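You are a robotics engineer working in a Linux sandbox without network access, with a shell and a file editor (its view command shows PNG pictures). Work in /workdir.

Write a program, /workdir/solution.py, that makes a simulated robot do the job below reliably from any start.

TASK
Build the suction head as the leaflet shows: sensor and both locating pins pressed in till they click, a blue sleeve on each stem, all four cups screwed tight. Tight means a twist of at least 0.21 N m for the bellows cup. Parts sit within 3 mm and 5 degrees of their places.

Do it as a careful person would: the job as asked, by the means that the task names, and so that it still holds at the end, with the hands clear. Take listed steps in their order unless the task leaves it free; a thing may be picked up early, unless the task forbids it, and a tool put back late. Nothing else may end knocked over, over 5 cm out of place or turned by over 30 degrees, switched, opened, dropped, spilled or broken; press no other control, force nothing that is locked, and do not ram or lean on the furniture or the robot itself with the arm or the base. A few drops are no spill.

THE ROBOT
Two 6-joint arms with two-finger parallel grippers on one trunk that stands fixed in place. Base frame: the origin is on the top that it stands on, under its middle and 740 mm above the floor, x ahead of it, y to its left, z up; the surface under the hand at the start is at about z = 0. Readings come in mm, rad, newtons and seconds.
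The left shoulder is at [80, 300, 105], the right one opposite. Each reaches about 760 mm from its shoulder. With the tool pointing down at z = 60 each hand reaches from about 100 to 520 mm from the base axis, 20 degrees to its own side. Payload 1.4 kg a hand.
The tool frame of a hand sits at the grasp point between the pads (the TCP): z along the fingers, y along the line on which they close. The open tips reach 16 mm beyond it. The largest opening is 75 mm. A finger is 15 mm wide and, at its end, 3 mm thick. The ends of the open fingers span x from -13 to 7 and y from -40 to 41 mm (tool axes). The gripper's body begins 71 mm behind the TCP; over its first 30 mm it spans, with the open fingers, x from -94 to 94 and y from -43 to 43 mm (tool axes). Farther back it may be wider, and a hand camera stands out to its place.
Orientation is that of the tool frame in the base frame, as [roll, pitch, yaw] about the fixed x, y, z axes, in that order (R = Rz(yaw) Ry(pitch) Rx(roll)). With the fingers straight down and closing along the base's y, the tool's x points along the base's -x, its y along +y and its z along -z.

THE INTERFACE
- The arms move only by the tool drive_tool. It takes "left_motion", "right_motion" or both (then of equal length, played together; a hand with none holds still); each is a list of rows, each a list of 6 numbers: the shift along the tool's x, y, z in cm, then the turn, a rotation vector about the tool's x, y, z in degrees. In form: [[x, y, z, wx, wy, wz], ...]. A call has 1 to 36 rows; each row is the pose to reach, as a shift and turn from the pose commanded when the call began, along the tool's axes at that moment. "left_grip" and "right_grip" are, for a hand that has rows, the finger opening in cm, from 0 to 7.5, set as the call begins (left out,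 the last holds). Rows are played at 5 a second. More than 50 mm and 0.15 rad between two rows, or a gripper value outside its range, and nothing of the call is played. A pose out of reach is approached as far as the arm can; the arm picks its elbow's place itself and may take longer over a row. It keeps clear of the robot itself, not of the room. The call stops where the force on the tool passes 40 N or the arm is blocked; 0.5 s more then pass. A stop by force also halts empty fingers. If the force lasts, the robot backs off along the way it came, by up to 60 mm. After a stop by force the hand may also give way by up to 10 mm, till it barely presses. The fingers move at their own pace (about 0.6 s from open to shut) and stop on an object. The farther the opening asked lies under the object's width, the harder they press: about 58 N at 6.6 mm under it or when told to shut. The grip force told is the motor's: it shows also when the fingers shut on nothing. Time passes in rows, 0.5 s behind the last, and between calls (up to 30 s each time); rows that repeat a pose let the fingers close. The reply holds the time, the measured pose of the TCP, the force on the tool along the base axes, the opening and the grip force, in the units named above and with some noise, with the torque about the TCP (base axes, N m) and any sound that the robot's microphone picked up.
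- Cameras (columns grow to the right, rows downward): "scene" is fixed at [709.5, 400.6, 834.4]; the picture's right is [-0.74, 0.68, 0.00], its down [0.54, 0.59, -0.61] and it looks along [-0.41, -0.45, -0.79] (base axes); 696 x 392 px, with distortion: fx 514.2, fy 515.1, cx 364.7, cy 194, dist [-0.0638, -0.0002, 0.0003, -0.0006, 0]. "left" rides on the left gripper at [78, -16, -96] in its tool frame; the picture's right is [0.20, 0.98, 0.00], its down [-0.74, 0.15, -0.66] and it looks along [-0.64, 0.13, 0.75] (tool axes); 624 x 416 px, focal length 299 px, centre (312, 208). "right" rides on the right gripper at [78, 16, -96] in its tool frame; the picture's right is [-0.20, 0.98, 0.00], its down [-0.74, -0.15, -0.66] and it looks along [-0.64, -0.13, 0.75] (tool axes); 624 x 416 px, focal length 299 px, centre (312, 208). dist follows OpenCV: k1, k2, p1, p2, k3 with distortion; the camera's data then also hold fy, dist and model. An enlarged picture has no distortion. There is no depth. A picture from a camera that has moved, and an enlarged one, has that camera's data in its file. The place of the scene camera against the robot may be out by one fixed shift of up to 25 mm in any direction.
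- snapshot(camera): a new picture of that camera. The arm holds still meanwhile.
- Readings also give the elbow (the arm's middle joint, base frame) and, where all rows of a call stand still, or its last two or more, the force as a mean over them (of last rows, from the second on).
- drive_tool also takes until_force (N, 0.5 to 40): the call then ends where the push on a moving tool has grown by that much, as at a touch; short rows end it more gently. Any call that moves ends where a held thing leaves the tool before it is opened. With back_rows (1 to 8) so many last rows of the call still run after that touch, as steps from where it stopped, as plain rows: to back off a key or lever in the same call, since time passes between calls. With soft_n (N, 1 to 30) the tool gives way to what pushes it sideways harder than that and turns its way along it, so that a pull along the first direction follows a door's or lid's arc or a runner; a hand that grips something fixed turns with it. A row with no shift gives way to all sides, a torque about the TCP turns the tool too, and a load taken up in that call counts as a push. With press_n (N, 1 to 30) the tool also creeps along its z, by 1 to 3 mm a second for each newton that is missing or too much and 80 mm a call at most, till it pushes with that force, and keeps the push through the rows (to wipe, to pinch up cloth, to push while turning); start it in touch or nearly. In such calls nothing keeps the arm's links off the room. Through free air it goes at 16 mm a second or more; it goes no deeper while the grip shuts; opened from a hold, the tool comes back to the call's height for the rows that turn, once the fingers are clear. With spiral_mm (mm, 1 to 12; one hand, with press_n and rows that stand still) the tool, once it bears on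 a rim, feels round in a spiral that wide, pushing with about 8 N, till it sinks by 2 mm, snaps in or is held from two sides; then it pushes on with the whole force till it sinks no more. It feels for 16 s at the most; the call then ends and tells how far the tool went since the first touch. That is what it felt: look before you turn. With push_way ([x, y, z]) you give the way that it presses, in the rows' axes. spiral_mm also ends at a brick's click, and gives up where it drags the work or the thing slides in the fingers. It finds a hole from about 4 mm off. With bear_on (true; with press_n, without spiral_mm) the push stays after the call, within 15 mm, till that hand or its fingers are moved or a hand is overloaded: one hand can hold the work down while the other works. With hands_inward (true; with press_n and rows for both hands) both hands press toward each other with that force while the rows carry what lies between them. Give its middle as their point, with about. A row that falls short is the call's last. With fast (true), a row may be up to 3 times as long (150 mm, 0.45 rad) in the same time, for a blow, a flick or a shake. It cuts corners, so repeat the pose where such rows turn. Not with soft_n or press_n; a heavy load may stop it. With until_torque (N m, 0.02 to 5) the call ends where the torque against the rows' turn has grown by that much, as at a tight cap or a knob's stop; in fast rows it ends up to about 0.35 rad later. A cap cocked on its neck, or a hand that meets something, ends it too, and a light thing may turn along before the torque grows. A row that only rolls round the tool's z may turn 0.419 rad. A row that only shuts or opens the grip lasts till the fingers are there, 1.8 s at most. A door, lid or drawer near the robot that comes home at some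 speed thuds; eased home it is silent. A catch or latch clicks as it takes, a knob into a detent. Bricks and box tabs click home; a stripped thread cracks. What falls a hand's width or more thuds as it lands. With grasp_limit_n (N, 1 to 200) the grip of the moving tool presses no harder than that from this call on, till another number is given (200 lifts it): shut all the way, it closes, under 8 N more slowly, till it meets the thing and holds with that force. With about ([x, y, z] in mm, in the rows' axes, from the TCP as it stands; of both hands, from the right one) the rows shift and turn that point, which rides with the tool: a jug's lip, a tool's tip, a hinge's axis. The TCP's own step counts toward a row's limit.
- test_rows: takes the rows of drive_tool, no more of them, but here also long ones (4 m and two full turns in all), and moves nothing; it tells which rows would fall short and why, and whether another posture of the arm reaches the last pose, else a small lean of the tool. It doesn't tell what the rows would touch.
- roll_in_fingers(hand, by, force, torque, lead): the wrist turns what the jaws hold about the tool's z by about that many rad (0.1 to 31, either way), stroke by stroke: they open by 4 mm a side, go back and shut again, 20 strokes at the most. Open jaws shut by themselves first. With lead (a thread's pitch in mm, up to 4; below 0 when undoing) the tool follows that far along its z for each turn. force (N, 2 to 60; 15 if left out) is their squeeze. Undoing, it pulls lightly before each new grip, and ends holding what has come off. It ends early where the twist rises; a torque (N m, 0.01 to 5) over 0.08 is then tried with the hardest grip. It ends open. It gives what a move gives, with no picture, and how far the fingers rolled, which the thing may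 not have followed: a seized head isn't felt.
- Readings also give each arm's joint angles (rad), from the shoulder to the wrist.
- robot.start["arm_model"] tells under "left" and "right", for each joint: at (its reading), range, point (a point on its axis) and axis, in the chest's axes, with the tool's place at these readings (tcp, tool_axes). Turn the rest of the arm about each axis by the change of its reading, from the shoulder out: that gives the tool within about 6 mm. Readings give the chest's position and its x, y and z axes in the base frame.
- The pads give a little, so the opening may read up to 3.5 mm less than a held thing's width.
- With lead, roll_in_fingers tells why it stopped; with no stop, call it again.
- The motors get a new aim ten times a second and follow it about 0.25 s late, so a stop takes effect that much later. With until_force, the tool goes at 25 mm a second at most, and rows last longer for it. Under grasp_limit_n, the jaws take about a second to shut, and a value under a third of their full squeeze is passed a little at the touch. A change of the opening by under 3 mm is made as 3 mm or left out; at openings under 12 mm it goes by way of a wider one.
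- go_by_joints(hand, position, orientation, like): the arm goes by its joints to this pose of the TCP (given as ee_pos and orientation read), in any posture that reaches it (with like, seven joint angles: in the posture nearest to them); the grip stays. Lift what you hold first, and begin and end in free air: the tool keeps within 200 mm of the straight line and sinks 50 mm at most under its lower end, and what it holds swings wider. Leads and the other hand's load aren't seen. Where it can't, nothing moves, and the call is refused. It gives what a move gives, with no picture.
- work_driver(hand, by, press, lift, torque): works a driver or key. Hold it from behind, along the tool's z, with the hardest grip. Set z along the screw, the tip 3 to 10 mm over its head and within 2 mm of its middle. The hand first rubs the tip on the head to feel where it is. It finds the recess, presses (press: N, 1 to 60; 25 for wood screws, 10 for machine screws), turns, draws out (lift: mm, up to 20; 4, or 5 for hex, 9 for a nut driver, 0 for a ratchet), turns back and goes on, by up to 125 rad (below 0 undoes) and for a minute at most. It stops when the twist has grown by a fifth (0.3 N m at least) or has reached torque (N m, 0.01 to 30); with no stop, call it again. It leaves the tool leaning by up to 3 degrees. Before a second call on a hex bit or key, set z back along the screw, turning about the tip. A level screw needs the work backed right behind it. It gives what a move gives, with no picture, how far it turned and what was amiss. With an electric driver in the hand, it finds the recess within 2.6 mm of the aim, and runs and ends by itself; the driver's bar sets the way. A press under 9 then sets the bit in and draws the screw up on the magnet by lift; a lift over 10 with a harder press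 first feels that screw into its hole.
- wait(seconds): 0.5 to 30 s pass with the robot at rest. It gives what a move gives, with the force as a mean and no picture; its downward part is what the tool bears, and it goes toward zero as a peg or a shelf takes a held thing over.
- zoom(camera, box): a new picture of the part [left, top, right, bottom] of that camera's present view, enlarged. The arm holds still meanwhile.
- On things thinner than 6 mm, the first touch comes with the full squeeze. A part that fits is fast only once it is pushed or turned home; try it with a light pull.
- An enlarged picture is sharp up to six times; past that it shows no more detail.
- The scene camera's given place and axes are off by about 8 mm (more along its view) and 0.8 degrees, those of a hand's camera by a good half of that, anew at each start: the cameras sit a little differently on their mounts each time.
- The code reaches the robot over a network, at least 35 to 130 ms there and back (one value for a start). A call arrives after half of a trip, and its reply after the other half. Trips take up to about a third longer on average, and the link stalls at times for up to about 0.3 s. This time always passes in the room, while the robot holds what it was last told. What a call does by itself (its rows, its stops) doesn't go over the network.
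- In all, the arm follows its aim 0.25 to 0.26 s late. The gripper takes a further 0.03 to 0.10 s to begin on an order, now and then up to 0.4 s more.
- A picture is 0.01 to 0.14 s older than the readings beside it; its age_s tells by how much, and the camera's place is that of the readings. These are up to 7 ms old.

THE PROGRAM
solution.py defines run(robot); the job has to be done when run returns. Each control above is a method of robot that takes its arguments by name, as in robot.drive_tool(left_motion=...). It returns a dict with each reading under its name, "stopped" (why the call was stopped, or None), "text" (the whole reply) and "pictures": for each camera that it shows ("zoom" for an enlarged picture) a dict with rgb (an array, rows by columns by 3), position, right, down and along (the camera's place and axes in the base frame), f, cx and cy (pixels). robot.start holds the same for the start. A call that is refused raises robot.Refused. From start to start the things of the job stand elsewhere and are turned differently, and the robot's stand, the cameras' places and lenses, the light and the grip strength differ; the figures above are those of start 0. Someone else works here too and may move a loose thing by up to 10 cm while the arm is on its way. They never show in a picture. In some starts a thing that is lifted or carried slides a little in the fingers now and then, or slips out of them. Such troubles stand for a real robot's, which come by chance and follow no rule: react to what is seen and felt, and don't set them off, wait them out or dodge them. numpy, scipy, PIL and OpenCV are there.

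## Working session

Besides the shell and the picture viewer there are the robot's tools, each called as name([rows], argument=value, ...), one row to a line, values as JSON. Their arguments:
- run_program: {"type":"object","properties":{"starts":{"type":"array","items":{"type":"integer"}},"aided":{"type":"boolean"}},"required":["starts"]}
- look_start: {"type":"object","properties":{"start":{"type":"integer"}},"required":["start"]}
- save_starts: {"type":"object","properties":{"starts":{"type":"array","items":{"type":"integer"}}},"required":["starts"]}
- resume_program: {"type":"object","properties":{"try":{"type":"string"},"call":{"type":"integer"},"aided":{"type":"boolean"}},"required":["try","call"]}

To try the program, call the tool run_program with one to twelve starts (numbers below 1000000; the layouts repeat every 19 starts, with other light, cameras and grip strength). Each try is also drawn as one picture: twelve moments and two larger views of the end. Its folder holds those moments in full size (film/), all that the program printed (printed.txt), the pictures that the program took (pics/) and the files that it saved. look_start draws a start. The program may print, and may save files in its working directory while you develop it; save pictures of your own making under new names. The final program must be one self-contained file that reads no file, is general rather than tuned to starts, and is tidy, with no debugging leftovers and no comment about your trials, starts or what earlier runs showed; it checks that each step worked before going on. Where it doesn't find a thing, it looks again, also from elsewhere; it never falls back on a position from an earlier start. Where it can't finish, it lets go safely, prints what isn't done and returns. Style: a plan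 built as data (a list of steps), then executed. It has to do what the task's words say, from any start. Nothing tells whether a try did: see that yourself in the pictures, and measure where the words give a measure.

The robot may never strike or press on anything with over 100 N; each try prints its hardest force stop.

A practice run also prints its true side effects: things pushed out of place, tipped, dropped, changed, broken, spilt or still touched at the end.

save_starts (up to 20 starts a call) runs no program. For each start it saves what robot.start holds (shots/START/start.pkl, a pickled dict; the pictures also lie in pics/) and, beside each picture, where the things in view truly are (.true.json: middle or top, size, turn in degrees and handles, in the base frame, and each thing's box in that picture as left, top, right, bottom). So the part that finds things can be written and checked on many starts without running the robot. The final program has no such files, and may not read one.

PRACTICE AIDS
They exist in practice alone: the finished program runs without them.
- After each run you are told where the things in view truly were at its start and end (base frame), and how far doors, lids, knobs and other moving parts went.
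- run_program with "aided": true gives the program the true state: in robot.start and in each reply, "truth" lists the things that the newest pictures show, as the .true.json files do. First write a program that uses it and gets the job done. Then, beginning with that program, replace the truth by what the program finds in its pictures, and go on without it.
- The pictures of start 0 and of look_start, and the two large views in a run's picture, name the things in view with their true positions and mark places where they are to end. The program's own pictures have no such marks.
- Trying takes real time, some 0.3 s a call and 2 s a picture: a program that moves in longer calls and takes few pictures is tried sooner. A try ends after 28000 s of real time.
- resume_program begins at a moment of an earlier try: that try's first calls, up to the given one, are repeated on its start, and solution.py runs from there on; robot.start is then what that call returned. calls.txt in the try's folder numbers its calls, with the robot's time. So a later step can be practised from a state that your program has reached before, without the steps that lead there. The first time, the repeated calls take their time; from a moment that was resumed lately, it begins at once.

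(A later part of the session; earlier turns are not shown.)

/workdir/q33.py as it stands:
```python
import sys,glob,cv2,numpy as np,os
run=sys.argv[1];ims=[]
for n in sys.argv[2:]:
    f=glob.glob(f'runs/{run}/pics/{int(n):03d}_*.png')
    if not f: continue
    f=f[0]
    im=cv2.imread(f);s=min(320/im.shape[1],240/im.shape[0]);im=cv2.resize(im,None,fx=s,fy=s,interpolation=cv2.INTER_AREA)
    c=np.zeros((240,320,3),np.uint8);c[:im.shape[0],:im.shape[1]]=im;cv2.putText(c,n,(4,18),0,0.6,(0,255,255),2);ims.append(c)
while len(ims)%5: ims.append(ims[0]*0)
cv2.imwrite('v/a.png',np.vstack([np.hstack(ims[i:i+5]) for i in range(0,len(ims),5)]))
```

run_program(starts=[480,481,482,483,484,485,486,487,488,489,490,491])

```text
start 480: the program ran to its end; ended at 1335 s after 665 calls; force stops 0; side effects: none; picture: runs/064_start480/film.png
truly, at the start (base frame, mm): spacer sleeve middle [115.0, -125.0, 11.0], turned -23.0 degrees; spacer sleeve middle [371.0, -52.0, 11.0], turned -48.0 degrees; spacer sleeve middle [320.0, -431.0, 11.0], turned -51.0 degrees; spacer sleeve middle [441.0, -274.0, 11.0], turned -60.0 degrees; bellows cup middle [52.0, -77.0, 19.0], turned -101.0 degrees; bellows cup middle [311.0, 4.0, 19.0], turned -140.0 degrees; bellows cup middle [381.0, -412.0, 19.0], turned -113.0 degrees; bellows cup middle [474.0, -448.0, 19.0], turned -168.0 degrees; locating pin middle [553.0, -276.0, 37.0], turned -149.0 degrees; locating pin middle [609.0, -371.0, 37.0], turned -149.0 degrees; part sensor middle [581.0, -324.0, 36.0], turned -149.0 degrees; leaflet middle [548.0, -19.0, 133.0], turned -44.0 degrees
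truly, at the end (base frame, mm): spacer sleeve middle [285.0, -170.0, 69.0], turned -47.0 degrees; spacer sleeve middle [382.0, -266.0, 69.0], turned -14.0 degrees; spacer sleeve middle [336.0, -118.0, 69.0], turned 75.0 degrees; spacer sleeve middle [433.0, -215.0, 69.0], turned -67.0 degrees; bellows cup middle [382.0, -266.0, 98.0], turned -83.0 degrees; bellows cup middle [433.0, -215.0, 98.0], turned -55.0 degrees; bellows cup middle [286.0, -170.0, 98.0], turned 32.0 degrees; bellows cup middle [337.0, -119.0, 98.0], turned -71.0 degrees; locating pin middle [330.0, -222.0, 75.0], turned -134.0 degrees; locating pin middle [389.0, -163.0, 75.0], turned 173.0 degrees; part sensor middle [359.0, -192.0, 74.0], turned -85.0 degrees; leaflet middle [548.0, -19.0, 133.0], turned -44.0 degrees; pin holder middle [581.0, -324.0, 10.0], turned -59.0 degrees
The suction head is built.

start 481: the program ran to its end; ended at 1269 s after 657 calls; force stops 0; side effects: none; picture: runs/064_start481/film.png
truly, at the start (base frame, mm): spacer sleeve middle [273.0, -99.0, 11.0], turned -34.0 degrees; spacer sleeve middle [360.0, -63.0, 11.0], turned -21.0 degrees; spacer sleeve middle [377.0, -381.0, 11.0], turned -45.0 degrees; spacer sleeve middle [445.0, -405.0, 11.0], turned -19.0 degrees; bellows cup middle [231.0, 4.0, 19.0], turned -97.0 degrees; bellows cup middle [70.0, -73.0, 19.0], turned -151.0 degrees; bellows cup middle [463.0, -456.0, 19.0], turned -140.0 degrees; bellows cup middle [525.0, -422.0, 19.0], turned -144.0 degrees; locating pin middle [520.0, -202.0, 37.0], turned -134.0 degrees; locating pin middle [599.0, -279.0, 37.0], turned -134.0 degrees; part sensor middle [559.0, -241.0, 36.0], turned -134.0 degrees; pin holder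 middle [559.0, -241.0, 10.0], turned -44.0 degrees; leaflet middle [503.0, 33.0, 133.0], turned -47.0 degrees
truly, at the end (base frame, mm): spacer sleeve middle [432.0, -214.0, 69.0], turned 160.0 degrees; spacer sleeve middle [382.0, -266.0, 69.0], turned -103.0 degrees; spacer sleeve middle [285.0, -170.0, 69.0], turned 41.0 degrees; spacer sleeve middle [336.0, -119.0, 69.0], turned -24.0 degrees; bellows cup middle [286.0, -170.0, 98.0], turned 2.0 degrees; bellows cup middle [382.0, -266.0, 98.0], turned -136.0 degrees; bellows cup middle [337.0, -119.0, 98.0], turned 76.0 degrees; bellows cup middle [433.0, -215.0, 98.0], turned -68.0 degrees; locating pin middle [330.0, -222.0, 75.0], turned 20.0 degrees; locating pin middle [389.0, -162.0, 75.0], turned 139.0 degrees; part sensor middle [359.0, -192.0, 74.0], turned -93.0 degrees; pin holder middle [559.0, -241.0, 10.0], turned -45.0 degrees; leaflet middle [503.0, 33.0, 133.0], turned -47.0 degrees
Trying again to slide sleeve 1 on: the sleeve is not as it was.
The suction head is built.

start 482: the program ran to its end; ended at 1247 s after 622 calls; force stops 0; side effects: none; picture: runs/064_start482/film.png
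truly, at the start (base frame, mm): spacer sleeve middle [201.0, -129.0, 11.0], turned -42.0 degrees; spacer sleeve middle [139.0, -178.0, 11.0], turned -29.0 degrees; spacer sleeve middle [314.0, -334.0, 11.0], turned -45.0 degrees; spacer sleeve middle [456.0, -367.0, 11.0], turned -17.0 degrees; bellows cup middle [211.0, 18.0, 19.0], turned -136.0 degrees; bellows cup middle [91.0, -41.0, 19.0], turned -154.0 degrees; bellows cup middle [367.0, -420.0, 19.0], turned -138.0 degrees; bellows cup middle [517.0, -451.0, 19.0], turned -105.0 degrees; locating pin middle [485.0, -225.0, 37.0], turned -139.0 degrees; locating pin middle [557.0, -308.0, 37.0], turned -139.0 degrees; part sensor middle [521.0, -266.0, 36.0], turned -139.0 degrees; leaflet middle [502.0, 9.0, 133.0], turned -36.0 degrees
truly, at the end (base frame, mm): spacer sleeve middle [337.0, -119.0, 69.0], turned -76.0 degrees; spacer sleeve middle [382.0, -265.0, 69.0], turned -58.0 degrees; spacer sleeve middle [433.0, -215.0, 69.0], turned -94.0 degrees; spacer sleeve middle [285.0, -170.0, 69.0], turned 34.0 degrees; bellows cup middle [337.0, -119.0, 98.0], turned -108.0 degrees; bellows cup middle [382.0, -266.0, 98.0], turned -161.0 degrees; bellows cup middle [286.0, -170.0, 98.0], turned 10.0 degrees; bellows cup middle [433.0, -215.0, 98.0], turned -110.0 degrees; locating pin middle [330.0, -222.0, 75.0], turned 134.0 degrees; locating pin middle [389.0, -163.0, 75.0], turned -138.0 degrees; part sensor middle [359.0, -192.0, 74.0], turned 1.0 degrees; leaflet middle [502.0, 9.0, 133.0], turned -36.0 degrees; pin holder middle [521.0, -267.0, 10.0], turned -49.0 degrees
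The sleeve has slid by 8 mm in the fingers.
The suction head is built.

start 483: the program ran to its end; ended at 1455 s after 778 calls; force stops 0; side effects: none; picture: runs/064_start483/film.png
truly, at the start (base frame, mm): spacer sleeve middle [251.0, -24.0, 11.0], turned -82.0 degrees; spacer sleeve middle [319.0, -12.0, 11.0], turned -61.0 degrees; spacer sleeve middle [376.0, -442.0, 11.0], turned -26.0 degrees; spacer sleeve middle [398.0, -361.0, 11.0], turned -8.0 degrees; bellows cup middle [158.0, -196.0, 19.0], turned -109.0 degrees; bellows cup middle [425.0, -483.0, 19.0], turned -104.0 degrees; bellows cup middle [570.0, -387.0, 19.0], turned -152.0 degrees; locating pin middle [487.0, -178.0, 37.0], turned -151.0 degrees; locating pin middle [540.0, -274.0, 37.0], turned -151.0 degrees; part sensor middle [513.0, -226.0, 36.0], turned -151.0 degrees; leaflet middle [560.0, 0.0, 133.0], turned -46.0 degrees
truly, at the end (base frame, mm): spacer sleeve middle [336.0, -119.0, 69.0], turned -109.0 degrees; spacer sleeve middle [382.0, -265.0, 69.0], turned -155.0 degrees; spacer sleeve middle [432.0, -215.0, 69.0], turned -78.0 degrees; bellows cup middle [337.0, -119.0, 98.0], turned -63.0 degrees; bellows cup middle [286.0, -170.0, 98.0], turned 47.0 degrees; bellows cup middle [433.0, -215.0, 98.0], turned -83.0 degrees; locating pin middle [389.0, -163.0, 75.0], turned -14.0 degrees; part sensor middle [359.0, -192.0, 74.0], turned 116.0 degrees; leaflet middle [560.0, 0.0, 133.0], turned -46.0 degrees; pin holder middle [511.0, -226.0, 10.0], turned -60.0 degrees
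Trying again to slide sleeve 4 on: the sleeve is no longer under the fingers.
The suction head is built.

start 484: the program ran to its end; ended at 613 s after 450 calls; force stops 0; side effects: none; picture: runs/064_start484/film.png
truly, at the start (base frame, mm): spacer sleeve middle [226.0, -154.0, 11.0], turned -63.0 degrees; spacer sleeve middle [322.0, -45.0, 11.0], turned -62.0 degrees; spacer sleeve middle [443.0, -289.0, 11.0], turned -78.0 degrees; spacer sleeve middle [417.0, -380.0, 11.0], turned -83.0 degrees; bellows cup middle [247.0, -29.0, 19.0], turned -117.0 degrees; bellows cup middle [128.0, 9.0, 19.0], turned -170.0 degrees; bellows cup middle [456.0, -435.0, 19.0], turned -163.0 degrees; bellows cup middle [553.0, -417.0, 19.0], turned -129.0 degrees; locating pin middle [509.0, -256.0, 37.0], turned -140.0 degrees; locating pin middle [580.0, -340.0, 37.0], turned -140.0 degrees; part sensor middle [544.0, -298.0, 36.0], turned -140.0 degrees; leaflet middle [586.0, -51.0, 133.0], turned -41.0 degrees
truly, at the end (base frame, mm): spacer sleeve middle [382.0, -265.0, 69.0], turned 174.0 degrees; spacer sleeve middle [336.0, -118.0, 69.0], turned -127.0 degrees; spacer sleeve middle [449.0, -211.0, 11.0], turned -80.0 degrees; spacer sleeve middle [286.0, -170.0, 69.0], turned -53.0 degrees; bellows cup middle [247.0, -29.0, 19.0], turned -117.0 degrees; bellows cup middle [128.0, 9.0, 19.0], turned -170.0 degrees; bellows cup middle [456.0, -435.0, 19.0], turned -163.0 degrees; bellows cup middle [553.0, -417.0, 19.0], turned -129.0 degrees; locating pin middle [330.0, -222.0, 75.0], turned -149.0 degrees; locating pin middle [389.0, -163.0, 75.0], turned -101.0 degrees; part sensor middle [359.0, -192.0, 74.0], turned -158.0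 degrees; pin holder middle [544.0, -298.0, 10.0], turned -50.0 degrees; leaflet middle [586.0, -51.0, 133.0], turned -41.0 degrees
Trying again to slide sleeve 4 on: the fingers did not close on the sleeve.
Trying again to slide sleeve 4 on: the sleeve is not as it was.
Trying again to slide sleeve 4 on: no sleeve is to be found within reach.
Trying again to slide sleeve 4 on: no sleeve is to be found within reach.
Trying again to slide sleeve 4 on: no sleeve is to be found within reach.
Trying again to slide sleeve 4 on: no sleeve is to be found within reach.
Trying again to slide sleeve 4 on: no sleeve is to be found within reach.
Trying again to slide sleeve 4 on: no sleeve is to be found within reach.
Trying again to slide sleeve 4 on: no sleeve is to be found within reach.
Stopped: no sleeve is to be found within reach. Not done: slide sleeve 4 on, screw cup 1 tight, screw cup 2 tight, screw cup 3 tight, screw cup 4 tight.

start 485: the program ran to its end; ended at 1259 s after 638 calls; force stops 0; side effects: none; picture: runs/064_start485/film.png
truly, at the start (base frame, mm): spacer sleeve middle [165.0, -223.0, 11.0], turned -25.0 degrees; spacer sleeve middle [251.0, -133.0, 11.0], turned -75.0 degrees; spacer sleeve middle [312.0, -317.0, 11.0], turned -71.0 degrees; spacer sleeve middle [430.0, -352.0, 11.0], turned -41.0 degrees; bellows cup middle [136.0, -69.0, 19.0], turned -113.0 degrees; bellows cup middle [69.0, -83.0, 19.0], turned -149.0 degrees; bellows cup middle [508.0, -450.0, 19.0], turned -113.0 degrees; bellows cup middle [572.0, -415.0, 19.0], turned -135.0 degrees; locating pin middle [509.0, -213.0, 37.0], turned -148.0 degrees; locating pin middle [567.0, -306.0, 37.0], turned -148.0 degrees; part sensor middle [538.0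, -259.0, 36.0], turned -148.0 degrees; leaflet middle [535.0, 23.0, 133.0], turned -45.0 degrees
truly, at the end (base frame, mm): spacer sleeve middle [382.0, -265.0, 69.0], turned -2.0 degrees; spacer sleeve middle [432.0, -214.0, 69.0], turned 32.0 degrees; spacer sleeve middle [336.0, -119.0, 69.0], turned 10.0 degrees; spacer sleeve middle [286.0, -169.0, 69.0], turned 10.0 degrees; bellows cup middle [286.0, -170.0, 98.0], turned -59.0 degrees; bellows cup middle [337.0, -119.0, 98.0], turned -48.0 degrees; bellows cup middle [382.0, -266.0, 98.0], turned 29.0 degrees; bellows cup middle [433.0, -215.0, 98.0], turned -54.0 degrees; locating pin middle [330.0, -222.0, 75.0], turned -7.0 degrees; locating pin middle [389.0, -163.0, 75.0], turned -160.0 degrees; part sensor middle [359.0, -192.0, 74.0], turned -154.0 degrees; leaflet middle [535.0, 23.0, 133.0], turned -45.0 degrees; pin holder middle [538.0, -259.0, 10.0], turned -58.0 degrees
The suction head is built.

start 486: the program ran to its end; ended at 1357 s after 720 calls; force stops 0; side effects: none; picture: runs/064_start486/film.png
truly, at the start (base frame, mm): spacer sleeve middle [149.0, -120.0, 11.0], turned -73.0 degrees; spacer sleeve middle [307.0, -35.0, 11.0], turned -55.0 degrees; spacer sleeve middle [302.0, -394.0, 11.0], turned -73.0 degrees; spacer sleeve middle [342.0, -326.0, 11.0], turned -33.0 degrees; bellows cup middle [49.0, -129.0, 19.0], turned -123.0 degrees; bellows cup middle [114.0, -9.0, 19.0], turned -171.0 degrees; bellows cup middle [359.0, -447.0, 19.0], turned -147.0 degrees; bellows cup middle [530.0, -407.0, 19.0], turned -152.0 degrees; locating pin middle [489.0, -251.0, 37.0], turned -129.0 degrees; locating pin middle [574.0, -320.0, 37.0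], turned -129.0 degrees; part sensor middle [531.0, -286.0, 36.0], turned -129.0 degrees; leaflet middle [558.0, -62.0, 133.0], turned -42.0 degrees
truly, at the end (base frame, mm): spacer sleeve middle [286.0, -170.0, 69.0], turned -95.0 degrees; spacer sleeve middle [381.0, -266.0, 69.0], turned -164.0 degrees; spacer sleeve middle [336.0, -118.0, 69.0], turned -64.0 degrees; spacer sleeve middle [432.0, -215.0, 69.0], turned -3.0 degrees; bellows cup middle [382.0, -266.0, 98.0], turned -142.0 degrees; bellows cup middle [337.0, -119.0, 98.0], turned -123.0 degrees; bellows cup middle [286.0, -170.0, 98.0], turned 3.0 degrees; bellows cup middle [433.0, -215.0, 98.0], turned 83.0 degrees; locating pin middle [330.0, -222.0, 75.0], turned 88.0 degrees; locating pin middle [389.0, -163.0, 75.0], turned -132.0 degrees; part sensor middle [359.0, -192.0, 74.0], turned 2.0 degrees; leaflet middle [558.0, -62.0, 133.0], turned -42.0 degrees; pin holder middle [532.0, -286.0, 10.0], turned -39.0 degrees
The locating pin has slid by 3 mm in the fingers.
Trying again to screw cup 2 tight: the cup is no longer under the fingers.
The suction head is built.

start 487: the program ran to its end; ended at 1218 s after 632 calls; force stops 0; side effects: none; picture: runs/064_start487/film.png
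truly, at the start (base frame, mm): spacer sleeve middle [148.0, -184.0, 11.0], turned -84.0 degrees; spacer sleeve middle [292.0, -149.0, 11.0], turned -114.0 degrees; spacer sleeve middle [306.0, -356.0, 11.0], turned -84.0 degrees; spacer sleeve middle [351.0, -433.0, 11.0], turned -85.0 degrees; bellows cup middle [169.0, 5.0, 19.0], turned -170.0 degrees; bellows cup middle [372.0, 12.0, 19.0], turned 145.0 degrees; bellows cup middle [169.0, -429.0, 19.0], turned -162.0 degrees; bellows cup middle [259.0, -529.0, 19.0], turned 143.0 degrees; locating pin middle [472.0, -465.0, 37.0], turned 164.0 degrees; locating pin middle [440.0, -571.0, 37.0], turned 164.0 degrees; part sensor middle [456.0, -518.0, 36.0], turned 164.0 degrees; pin holder middle [456.0, -518.0, 10.0], turned -106.0 degrees
truly, at the end (base frame, mm): spacer sleeve middle [404.0, -172.0, 69.0], turned 1.0 degrees; spacer sleeve middle [404.0, -308.0, 69.0], turned 39.0 degrees; spacer sleeve middle [332.0, -308.0, 69.0], turned 39.0 degrees; spacer sleeve middle [332.0, -172.0, 69.0], turned -27.0 degrees; bellows cup middle [332.0, -172.0, 98.0], turned -122.0 degrees; bellows cup middle [404.0, -172.0, 98.0], turned -175.0 degrees; bellows cup middle [404.0, -308.0, 98.0], turned -96.0 degrees; bellows cup middle [332.0, -308.0, 98.0], turned -170.0 degrees; locating pin middle [326.0, -240.0, 75.0], turned -155.0 degrees; locating pin middle [410.0, -240.0, 75.0], turned -172.0 degrees; part sensor middle [368.0, -240.0, 74.0], turned -173.0 degrees; pin holder middle [456.0, -518.0, 10.0], turned -106.0 degrees
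The suction head is built.

start 488: the program ran to its end; ended at 1294 s after 651 calls; force stops 0; side effects: none; picture: runs/064_start488/film.png
truly, at the start (base frame, mm): spacer sleeve middle [201.0, -177.0, 11.0], turned -70.0 degrees; spacer sleeve middle [249.0, -192.0, 11.0], turned -12.0 degrees; spacer sleeve middle [308.0, -381.0, 11.0], turned -26.0 degrees; spacer sleeve middle [500.0, -329.0, 11.0], turned -42.0 degrees; bellows cup middle [151.0, -199.0, 19.0], turned -117.0 degrees; bellows cup middle [120.0, -88.0, 19.0], turned -133.0 degrees; bellows cup middle [460.0, -494.0, 19.0], turned -172.0 degrees; bellows cup middle [543.0, -447.0, 19.0], turned -140.0 degrees; locating pin middle [581.0, -270.0, 37.0], turned -131.0 degrees; locating pin middle [664.0, -342.0, 37.0], turned -131.0 degrees; part sensor middle [623.0, -306.0, 36.0], turned -131.0 degrees; leaflet middle [433.0, -17.0, 133.0], turned -32.0 degrees
truly, at the end (base frame, mm): spacer sleeve middle [432.0, -215.0, 69.0], turned 2.0 degrees; spacer sleeve middle [336.0, -119.0, 69.0], turned 139.0 degrees; bellows cup middle [337.0, -119.0, 98.0], turned -78.0 degrees; bellows cup middle [286.0, -170.0, 98.0], turned -79.0 degrees; bellows cup middle [382.0, -266.0, 98.0], turned -16.0 degrees; bellows cup middle [433.0, -215.0, 98.0], turned -101.0 degrees; locating pin middle [330.0, -222.0, 75.0], turned -90.0 degrees; locating pin middle [389.0, -163.0, 75.0], turned -172.0 degrees; part sensor middle [359.0, -192.0, 74.0], turned -105.0 degrees; leaflet middle [433.0, -17.0, 133.0], turned -32.0 degrees
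The suction head is built.

start 489: the program ran to its end; ended at 1244 s after 657 calls; force stops 0; side effects: none; picture: runs/064_start489/film.png
truly, at the start (base frame, mm): spacer sleeve middle [263.0, -201.0, 11.0], turned -44.0 degrees; spacer sleeve middle [161.0, -112.0, 11.0], turned -76.0 degrees; spacer sleeve middle [373.0, -405.0, 11.0], turned -69.0 degrees; spacer sleeve middle [435.0, -376.0, 11.0], turned -76.0 degrees; bellows cup middle [84.0, -90.0, 19.0], turned -157.0 degrees; bellows cup middle [361.0, -497.0, 19.0], turned -100.0 degrees; bellows cup middle [456.0, -445.0, 19.0], turned -153.0 degrees; locating pin middle [475.0, -221.0, 37.0], turned -104.0 degrees; locating pin middle [581.0, -248.0, 37.0], turned -104.0 degrees; part sensor middle [528.0, -234.0, 36.0], turned -104.0 degrees; pin holder middle [528.0, -234.0, 10.0], turned -14.0 degrees; leaflet middle [535.0, 19.0, 133.0], turned -43.0 degrees
truly, at the end (base frame, mm): spacer sleeve middle [432.0, -215.0, 69.0], turned -24.0 degrees; spacer sleeve middle [286.0, -169.0, 69.0], turned -96.0 degrees; spacer sleeve middle [382.0, -265.0, 69.0], turned -89.0 degrees; spacer sleeve middle [337.0, -118.0, 69.0], turned -47.0 degrees; bellows cup middle [433.0, -215.0, 98.0], turned -156.0 degrees; bellows cup middle [286.0, -170.0, 98.0], turned -100.0 degrees; bellows cup middle [382.0, -266.0, 98.0], turned -38.0 degrees; bellows cup middle [337.0, -119.0, 98.0], turned -4.0 degrees; locating pin middle [329.0, -222.0, 75.0], turned 152.0 degrees; locating pin middle [389.0, -163.0, 75.0], turned -75.0 degrees; part sensor middle [359.0, -192.0, 74.0], turned 33.0 degrees; leaflet middle [535.0, 19.0, 133.0], turned -43.0 degrees; pin holder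 middle [528.0, -234.0, 10.0], turned -14.0 degrees
The suction head is built.

start 490: the program ran to its end; ended at 1312 s after 684 calls; force stops 0; side effects: none; picture: runs/064_start490/film.png
truly, at the start (base frame, mm): spacer sleeve middle [196.0, -147.0, 11.0], turned -74.0 degrees; spacer sleeve middle [255.0, -95.0, 11.0], turned -18.0 degrees; spacer sleeve middle [473.0, -392.0, 11.0], turned -76.0 degrees; spacer sleeve middle [432.0, -322.0, 11.0], turned -20.0 degrees; bellows cup middle [119.0, -174.0, 19.0], turned -173.0 degrees; bellows cup middle [306.0, -22.0, 19.0], turned -160.0 degrees; bellows cup middle [587.0, -414.0, 19.0], turned -107.0 degrees; bellows cup middle [525.0, -453.0, 19.0], turned -162.0 degrees; locating pin middle [475.0, -232.0, 37.0], turned -104.0 degrees; locating pin middle [582.0, -258.0, 37.0], turned -104.0 degrees; part sensor middle [528.0, -245.0, 36.0], turned -104.0 degrees; leaflet middle [517.0, 34.0, 133.0], turned -44.0 degrees
truly, at the end (base frame, mm): spacer sleeve middle [285.0, -170.0, 69.0], turned -116.0 degrees; spacer sleeve middle [433.0, -215.0, 69.0], turned 123.0 degrees; spacer sleeve middle [337.0, -119.0, 69.0], turned -71.0 degrees; spacer sleeve middle [382.0, -266.0, 69.0], turned 7.0 degrees; bellows cup middle [286.0, -170.0, 98.0], turned -78.0 degrees; bellows cup middle [337.0, -119.0, 98.0], turned -127.0 degrees; bellows cup middle [433.0, -215.0, 98.0], turned -25.0 degrees; bellows cup middle [382.0, -266.0, 98.0], turned 6.0 degrees; locating pin middle [329.0, -222.0, 75.0], turned -165.0 degrees; locating pin middle [389.0, -163.0, 75.0], turned -80.0 degrees; part sensor middle [359.0, -192.0, 74.0], turned 34.0 degrees; leaflet middle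 [517.0, 34.0, 133.0], turned -44.0 degrees; pin holder middle [528.0, -244.0, 10.0], turned -14.0 degrees
Trying again to slide sleeve 2 on: the sleeve is no longer under the fingers.
The suction head is built.

start 491: the program ran to its end; ended at 1360 s after 676 calls; force stops 0; side effects: none; picture: runs/064_start491/film.png
truly, at the start (base frame, mm): spacer sleeve middle [218.0, -185.0, 11.0], turned -41.0 degrees; spacer sleeve middle [156.0, -136.0, 11.0], turned -82.0 degrees; spacer sleeve middle [329.0, -302.0, 11.0], turned -56.0 degrees; spacer sleeve middle [368.0, -341.0, 11.0], turned -34.0 degrees; bellows cup middle [71.0, -103.0, 19.0], turned -111.0 degrees; bellows cup middle [169.0, 20.0, 19.0], turned -126.0 degrees; bellows cup middle [425.0, -510.0, 19.0], turned -168.0 degrees; bellows cup middle [509.0, -383.0, 19.0], turned -165.0 degrees; locating pin middle [553.0, -318.0, 37.0], turned -132.0 degrees; locating pin middle [635.0, -391.0, 37.0], turned -132.0 degrees; part sensor middle [594.0, -354.0, 36.0], turned -132.0 degrees; leaflet middle [456.0, -16.0, 133.0], turned -57.0 degrees
truly, at the end (base frame, mm): spacer sleeve middle [433.0, -214.0, 69.0], turned 95.0 degrees; spacer sleeve middle [285.0, -169.0, 69.0], turned -100.0 degrees; spacer sleeve middle [382.0, -265.0, 69.0], turned 63.0 degrees; spacer sleeve middle [336.0, -118.0, 69.0], turned 117.0 degrees; bellows cup middle [337.0, -119.0, 98.0], turned -32.0 degrees; bellows cup middle [433.0, -215.0, 98.0], turned -3.0 degrees; bellows cup middle [286.0, -170.0, 98.0], turned -15.0 degrees; bellows cup middle [382.0, -266.0, 98.0], turned -51.0 degrees; locating pin middle [329.0, -222.0, 75.0], turned -115.0 degrees; locating pin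 middle [389.0, -163.0, 75.0], turned -169.0 degrees; part sensor middle [359.0, -192.0, 74.0], turned -90.0 degrees; leaflet middle [452.0, -30.0, 133.0], turned -55.0 degrees; pin holder middle [594.0, -354.0, 10.0], turned -41.0 degrees
The suction head is built.
```

View /workdir/runs/064_start484/film.png

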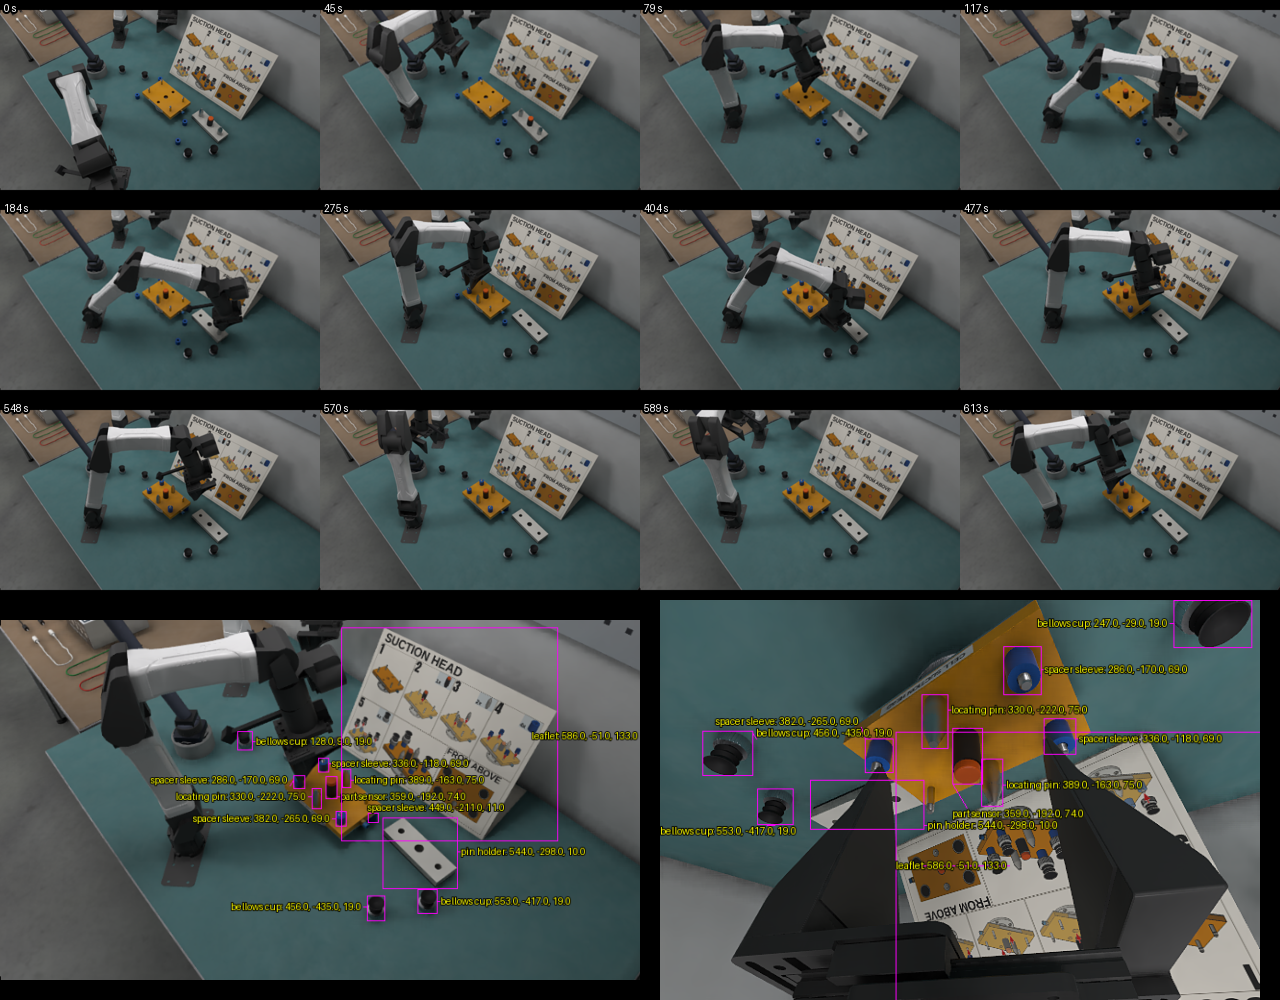

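```bash
cd /workdir; ls runs/064_start484/pics | grep png | sort -n | tail -90 | tr '\n' ' '; tail -95 runs/064_start484/calls.txt | tr '\n' ';'
```

```text
359_zoom.png 361_right.png 362_zoom.png 363_right.png 364_zoom.png 366_right.png 367_zoom.png 368_right.png 369_zoom.png 371_right.png 372_zoom.png 373_right.png 375_zoom.png 377_right.png 378_zoom.png 379_scene.png 380_zoom.png 381_zoom.png 382_zoom.png 384_right.png 385_zoom.png 386_right.png 387_zoom.png 388_right.png 389_zoom.png 391_right.png 392_zoom.png 393_right.png 394_zoom.png 396_right.png 397_zoom.png 398_right.png 399_zoom.png 400_right.png 401_zoom.png 404_right.png 405_zoom.png 406_right.png 407_zoom.png 409_right.png 410_zoom.png 411_right.png 412_zoom.png 414_right.png 415_zoom.png 416_right.png 417_zoom.png 419_right.png 420_scene.png 421_zoom.png 422_zoom.png 424_right.png 425_zoom.png 426_right.png 427_zoom.png 429_right.png 430_zoom.png 431_right.png 432_zoom.png 434_right.png 435_zoom.png 436_right.png 437_zoom.png 439_right.png 440_zoom.png 441_scene.png 443_right.png 444_scene.png 445_zoom.png 447_right.png 448_scene.png 450_right.png 451_scene.png 452_zoom.png 453_zoom.png 454_zoom.png 456_right.png 457_zoom.png 458_right.png 459_zoom.png 460_right.png 461_zoom.png 464_scene.png 467_scene.png 470_scene.png 473_scene.png 476_scene.png 479_scene.png 482_scene.png 485_scene.png 356 489.5 s snapshot;357 489.6 s zoom;358 497.6 s drive_tool;359 497.7 s snapshot;360 497.8 s zoom;361 498.4 s snapshot;362 498.5 s zoom;363 499.4 s snapshot;364 499.5 s zoom;365 503.6 s drive_tool;366 503.7 s snapshot;367 503.8 s zoom;368 504.6 s snapshot;369 504.7 s zoom;370 507.7 s drive_tool;371 507.8 s snapshot;372 507.9 s zoom;373 508.6 s snapshot;374 508.7 s zoom;375 513.9 s drive_tool;376 513.9 s snapshot;377 514.0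 s zoom;378 514.9 s snapshot;379 514.9 s zoom;380 521.5 s drive_tool;381 521.6 s snapshot;382 521.9 s snapshot;383 522.1 s zoom;384 523.1 s zoom;385 527.9 s drive_tool;386 527.9 s snapshot;387 528.0 s zoom;388 528.9 s snapshot;389 529.0 s zoom;390 532.2 s drive_tool;391 532.3 s snapshot;392 532.4 s zoom;393 533.2 s snapshot;394 533.3 s zoom;395 538.4 s drive_tool;396 538.5 s snapshot;397 538.5 s zoom;398 539.4 s snapshot;399 539.5 s zoom;400 544.0 s drive_tool;401 544.1 s snapshot;402 544.3 s zoom;403 545.4 s snapshot;404 547.2 s drive_tool;405 547.3 s snapshot;406 547.5 s snapshot;407 547.8 s zoom;408 550.6 s drive_tool;409 550.7 s snapshot;410 551.0 s snapshot;411 555.8 s drive_tool;412 555.9 s snapshot;413 556.1 s snapshot;414 556.4 s zoom;415 557.0 s zoom;416 557.6 s zoom;417 564.8 s drive_tool;418 564.9 s snapshot;419 565.0 s zoom;420 565.8 s snapshot;421 565.9 s zoom;422 566.8 s snapshot;423 566.9 s zoom;424 568.4 s drive_tool;425 569.8 s drive_tool;426 569.9 s snapshot;427 572.8 s drive_tool;428 574.8 s drive_tool;429 574.9 s snapshot;430 577.8 s drive_tool;431 579.6 s drive_tool;432 579.7 s snapshot;433 582.5 s drive_tool;434 584.1 s drive_tool;435 584.2 s snapshot;436 587.0 s drive_tool;437 588.5 s drive_tool;438 588.6 s snapshot;439 591.5 s drive_tool;440 593.1 s drive_tool;441 593.1 s snapshot;442 595.9 s drive_tool;443 597.5 s drive_tool;444 597.6 s snapshot;445 600.3 s drive_tool;446 601.9 s drive_tool;447 602.0 s snapshot;448 604.9 s drive_tool;449 606.5 s drive_tool;450 612.5 s drive_tool;
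```

```bash
cd /workdir && ls runs/064_start484/pics | grep png | sort -n | awk -F_ '$1>=290 && $1<=350' | tr '\n' ' '; python q33.py 064_start484 $(seq 300 345) 456 457 459 461
```

```text
290_zoom.png 293_right.png 294_zoom.png 301_right.png 302_zoom.png 303_scene.png 305_right.png 306_zoom.png 316_scene.png 319_right.png 320_zoom.png 321_right.png 322_zoom.png 324_right.png 325_zoom.png 327_right.png 328_zoom.png 329_zoom.png 331_right.png 332_zoom.png 333_right.png 334_zoom.png 337_right.png 338_zoom.png 339_right.png 340_zoom.png 341_right.png 342_zoom.png 344_right.png 345_zoom.png 346_right.png 347_zoom.png 348_scene.png 349_zoom.png 350_zoom.png 
```

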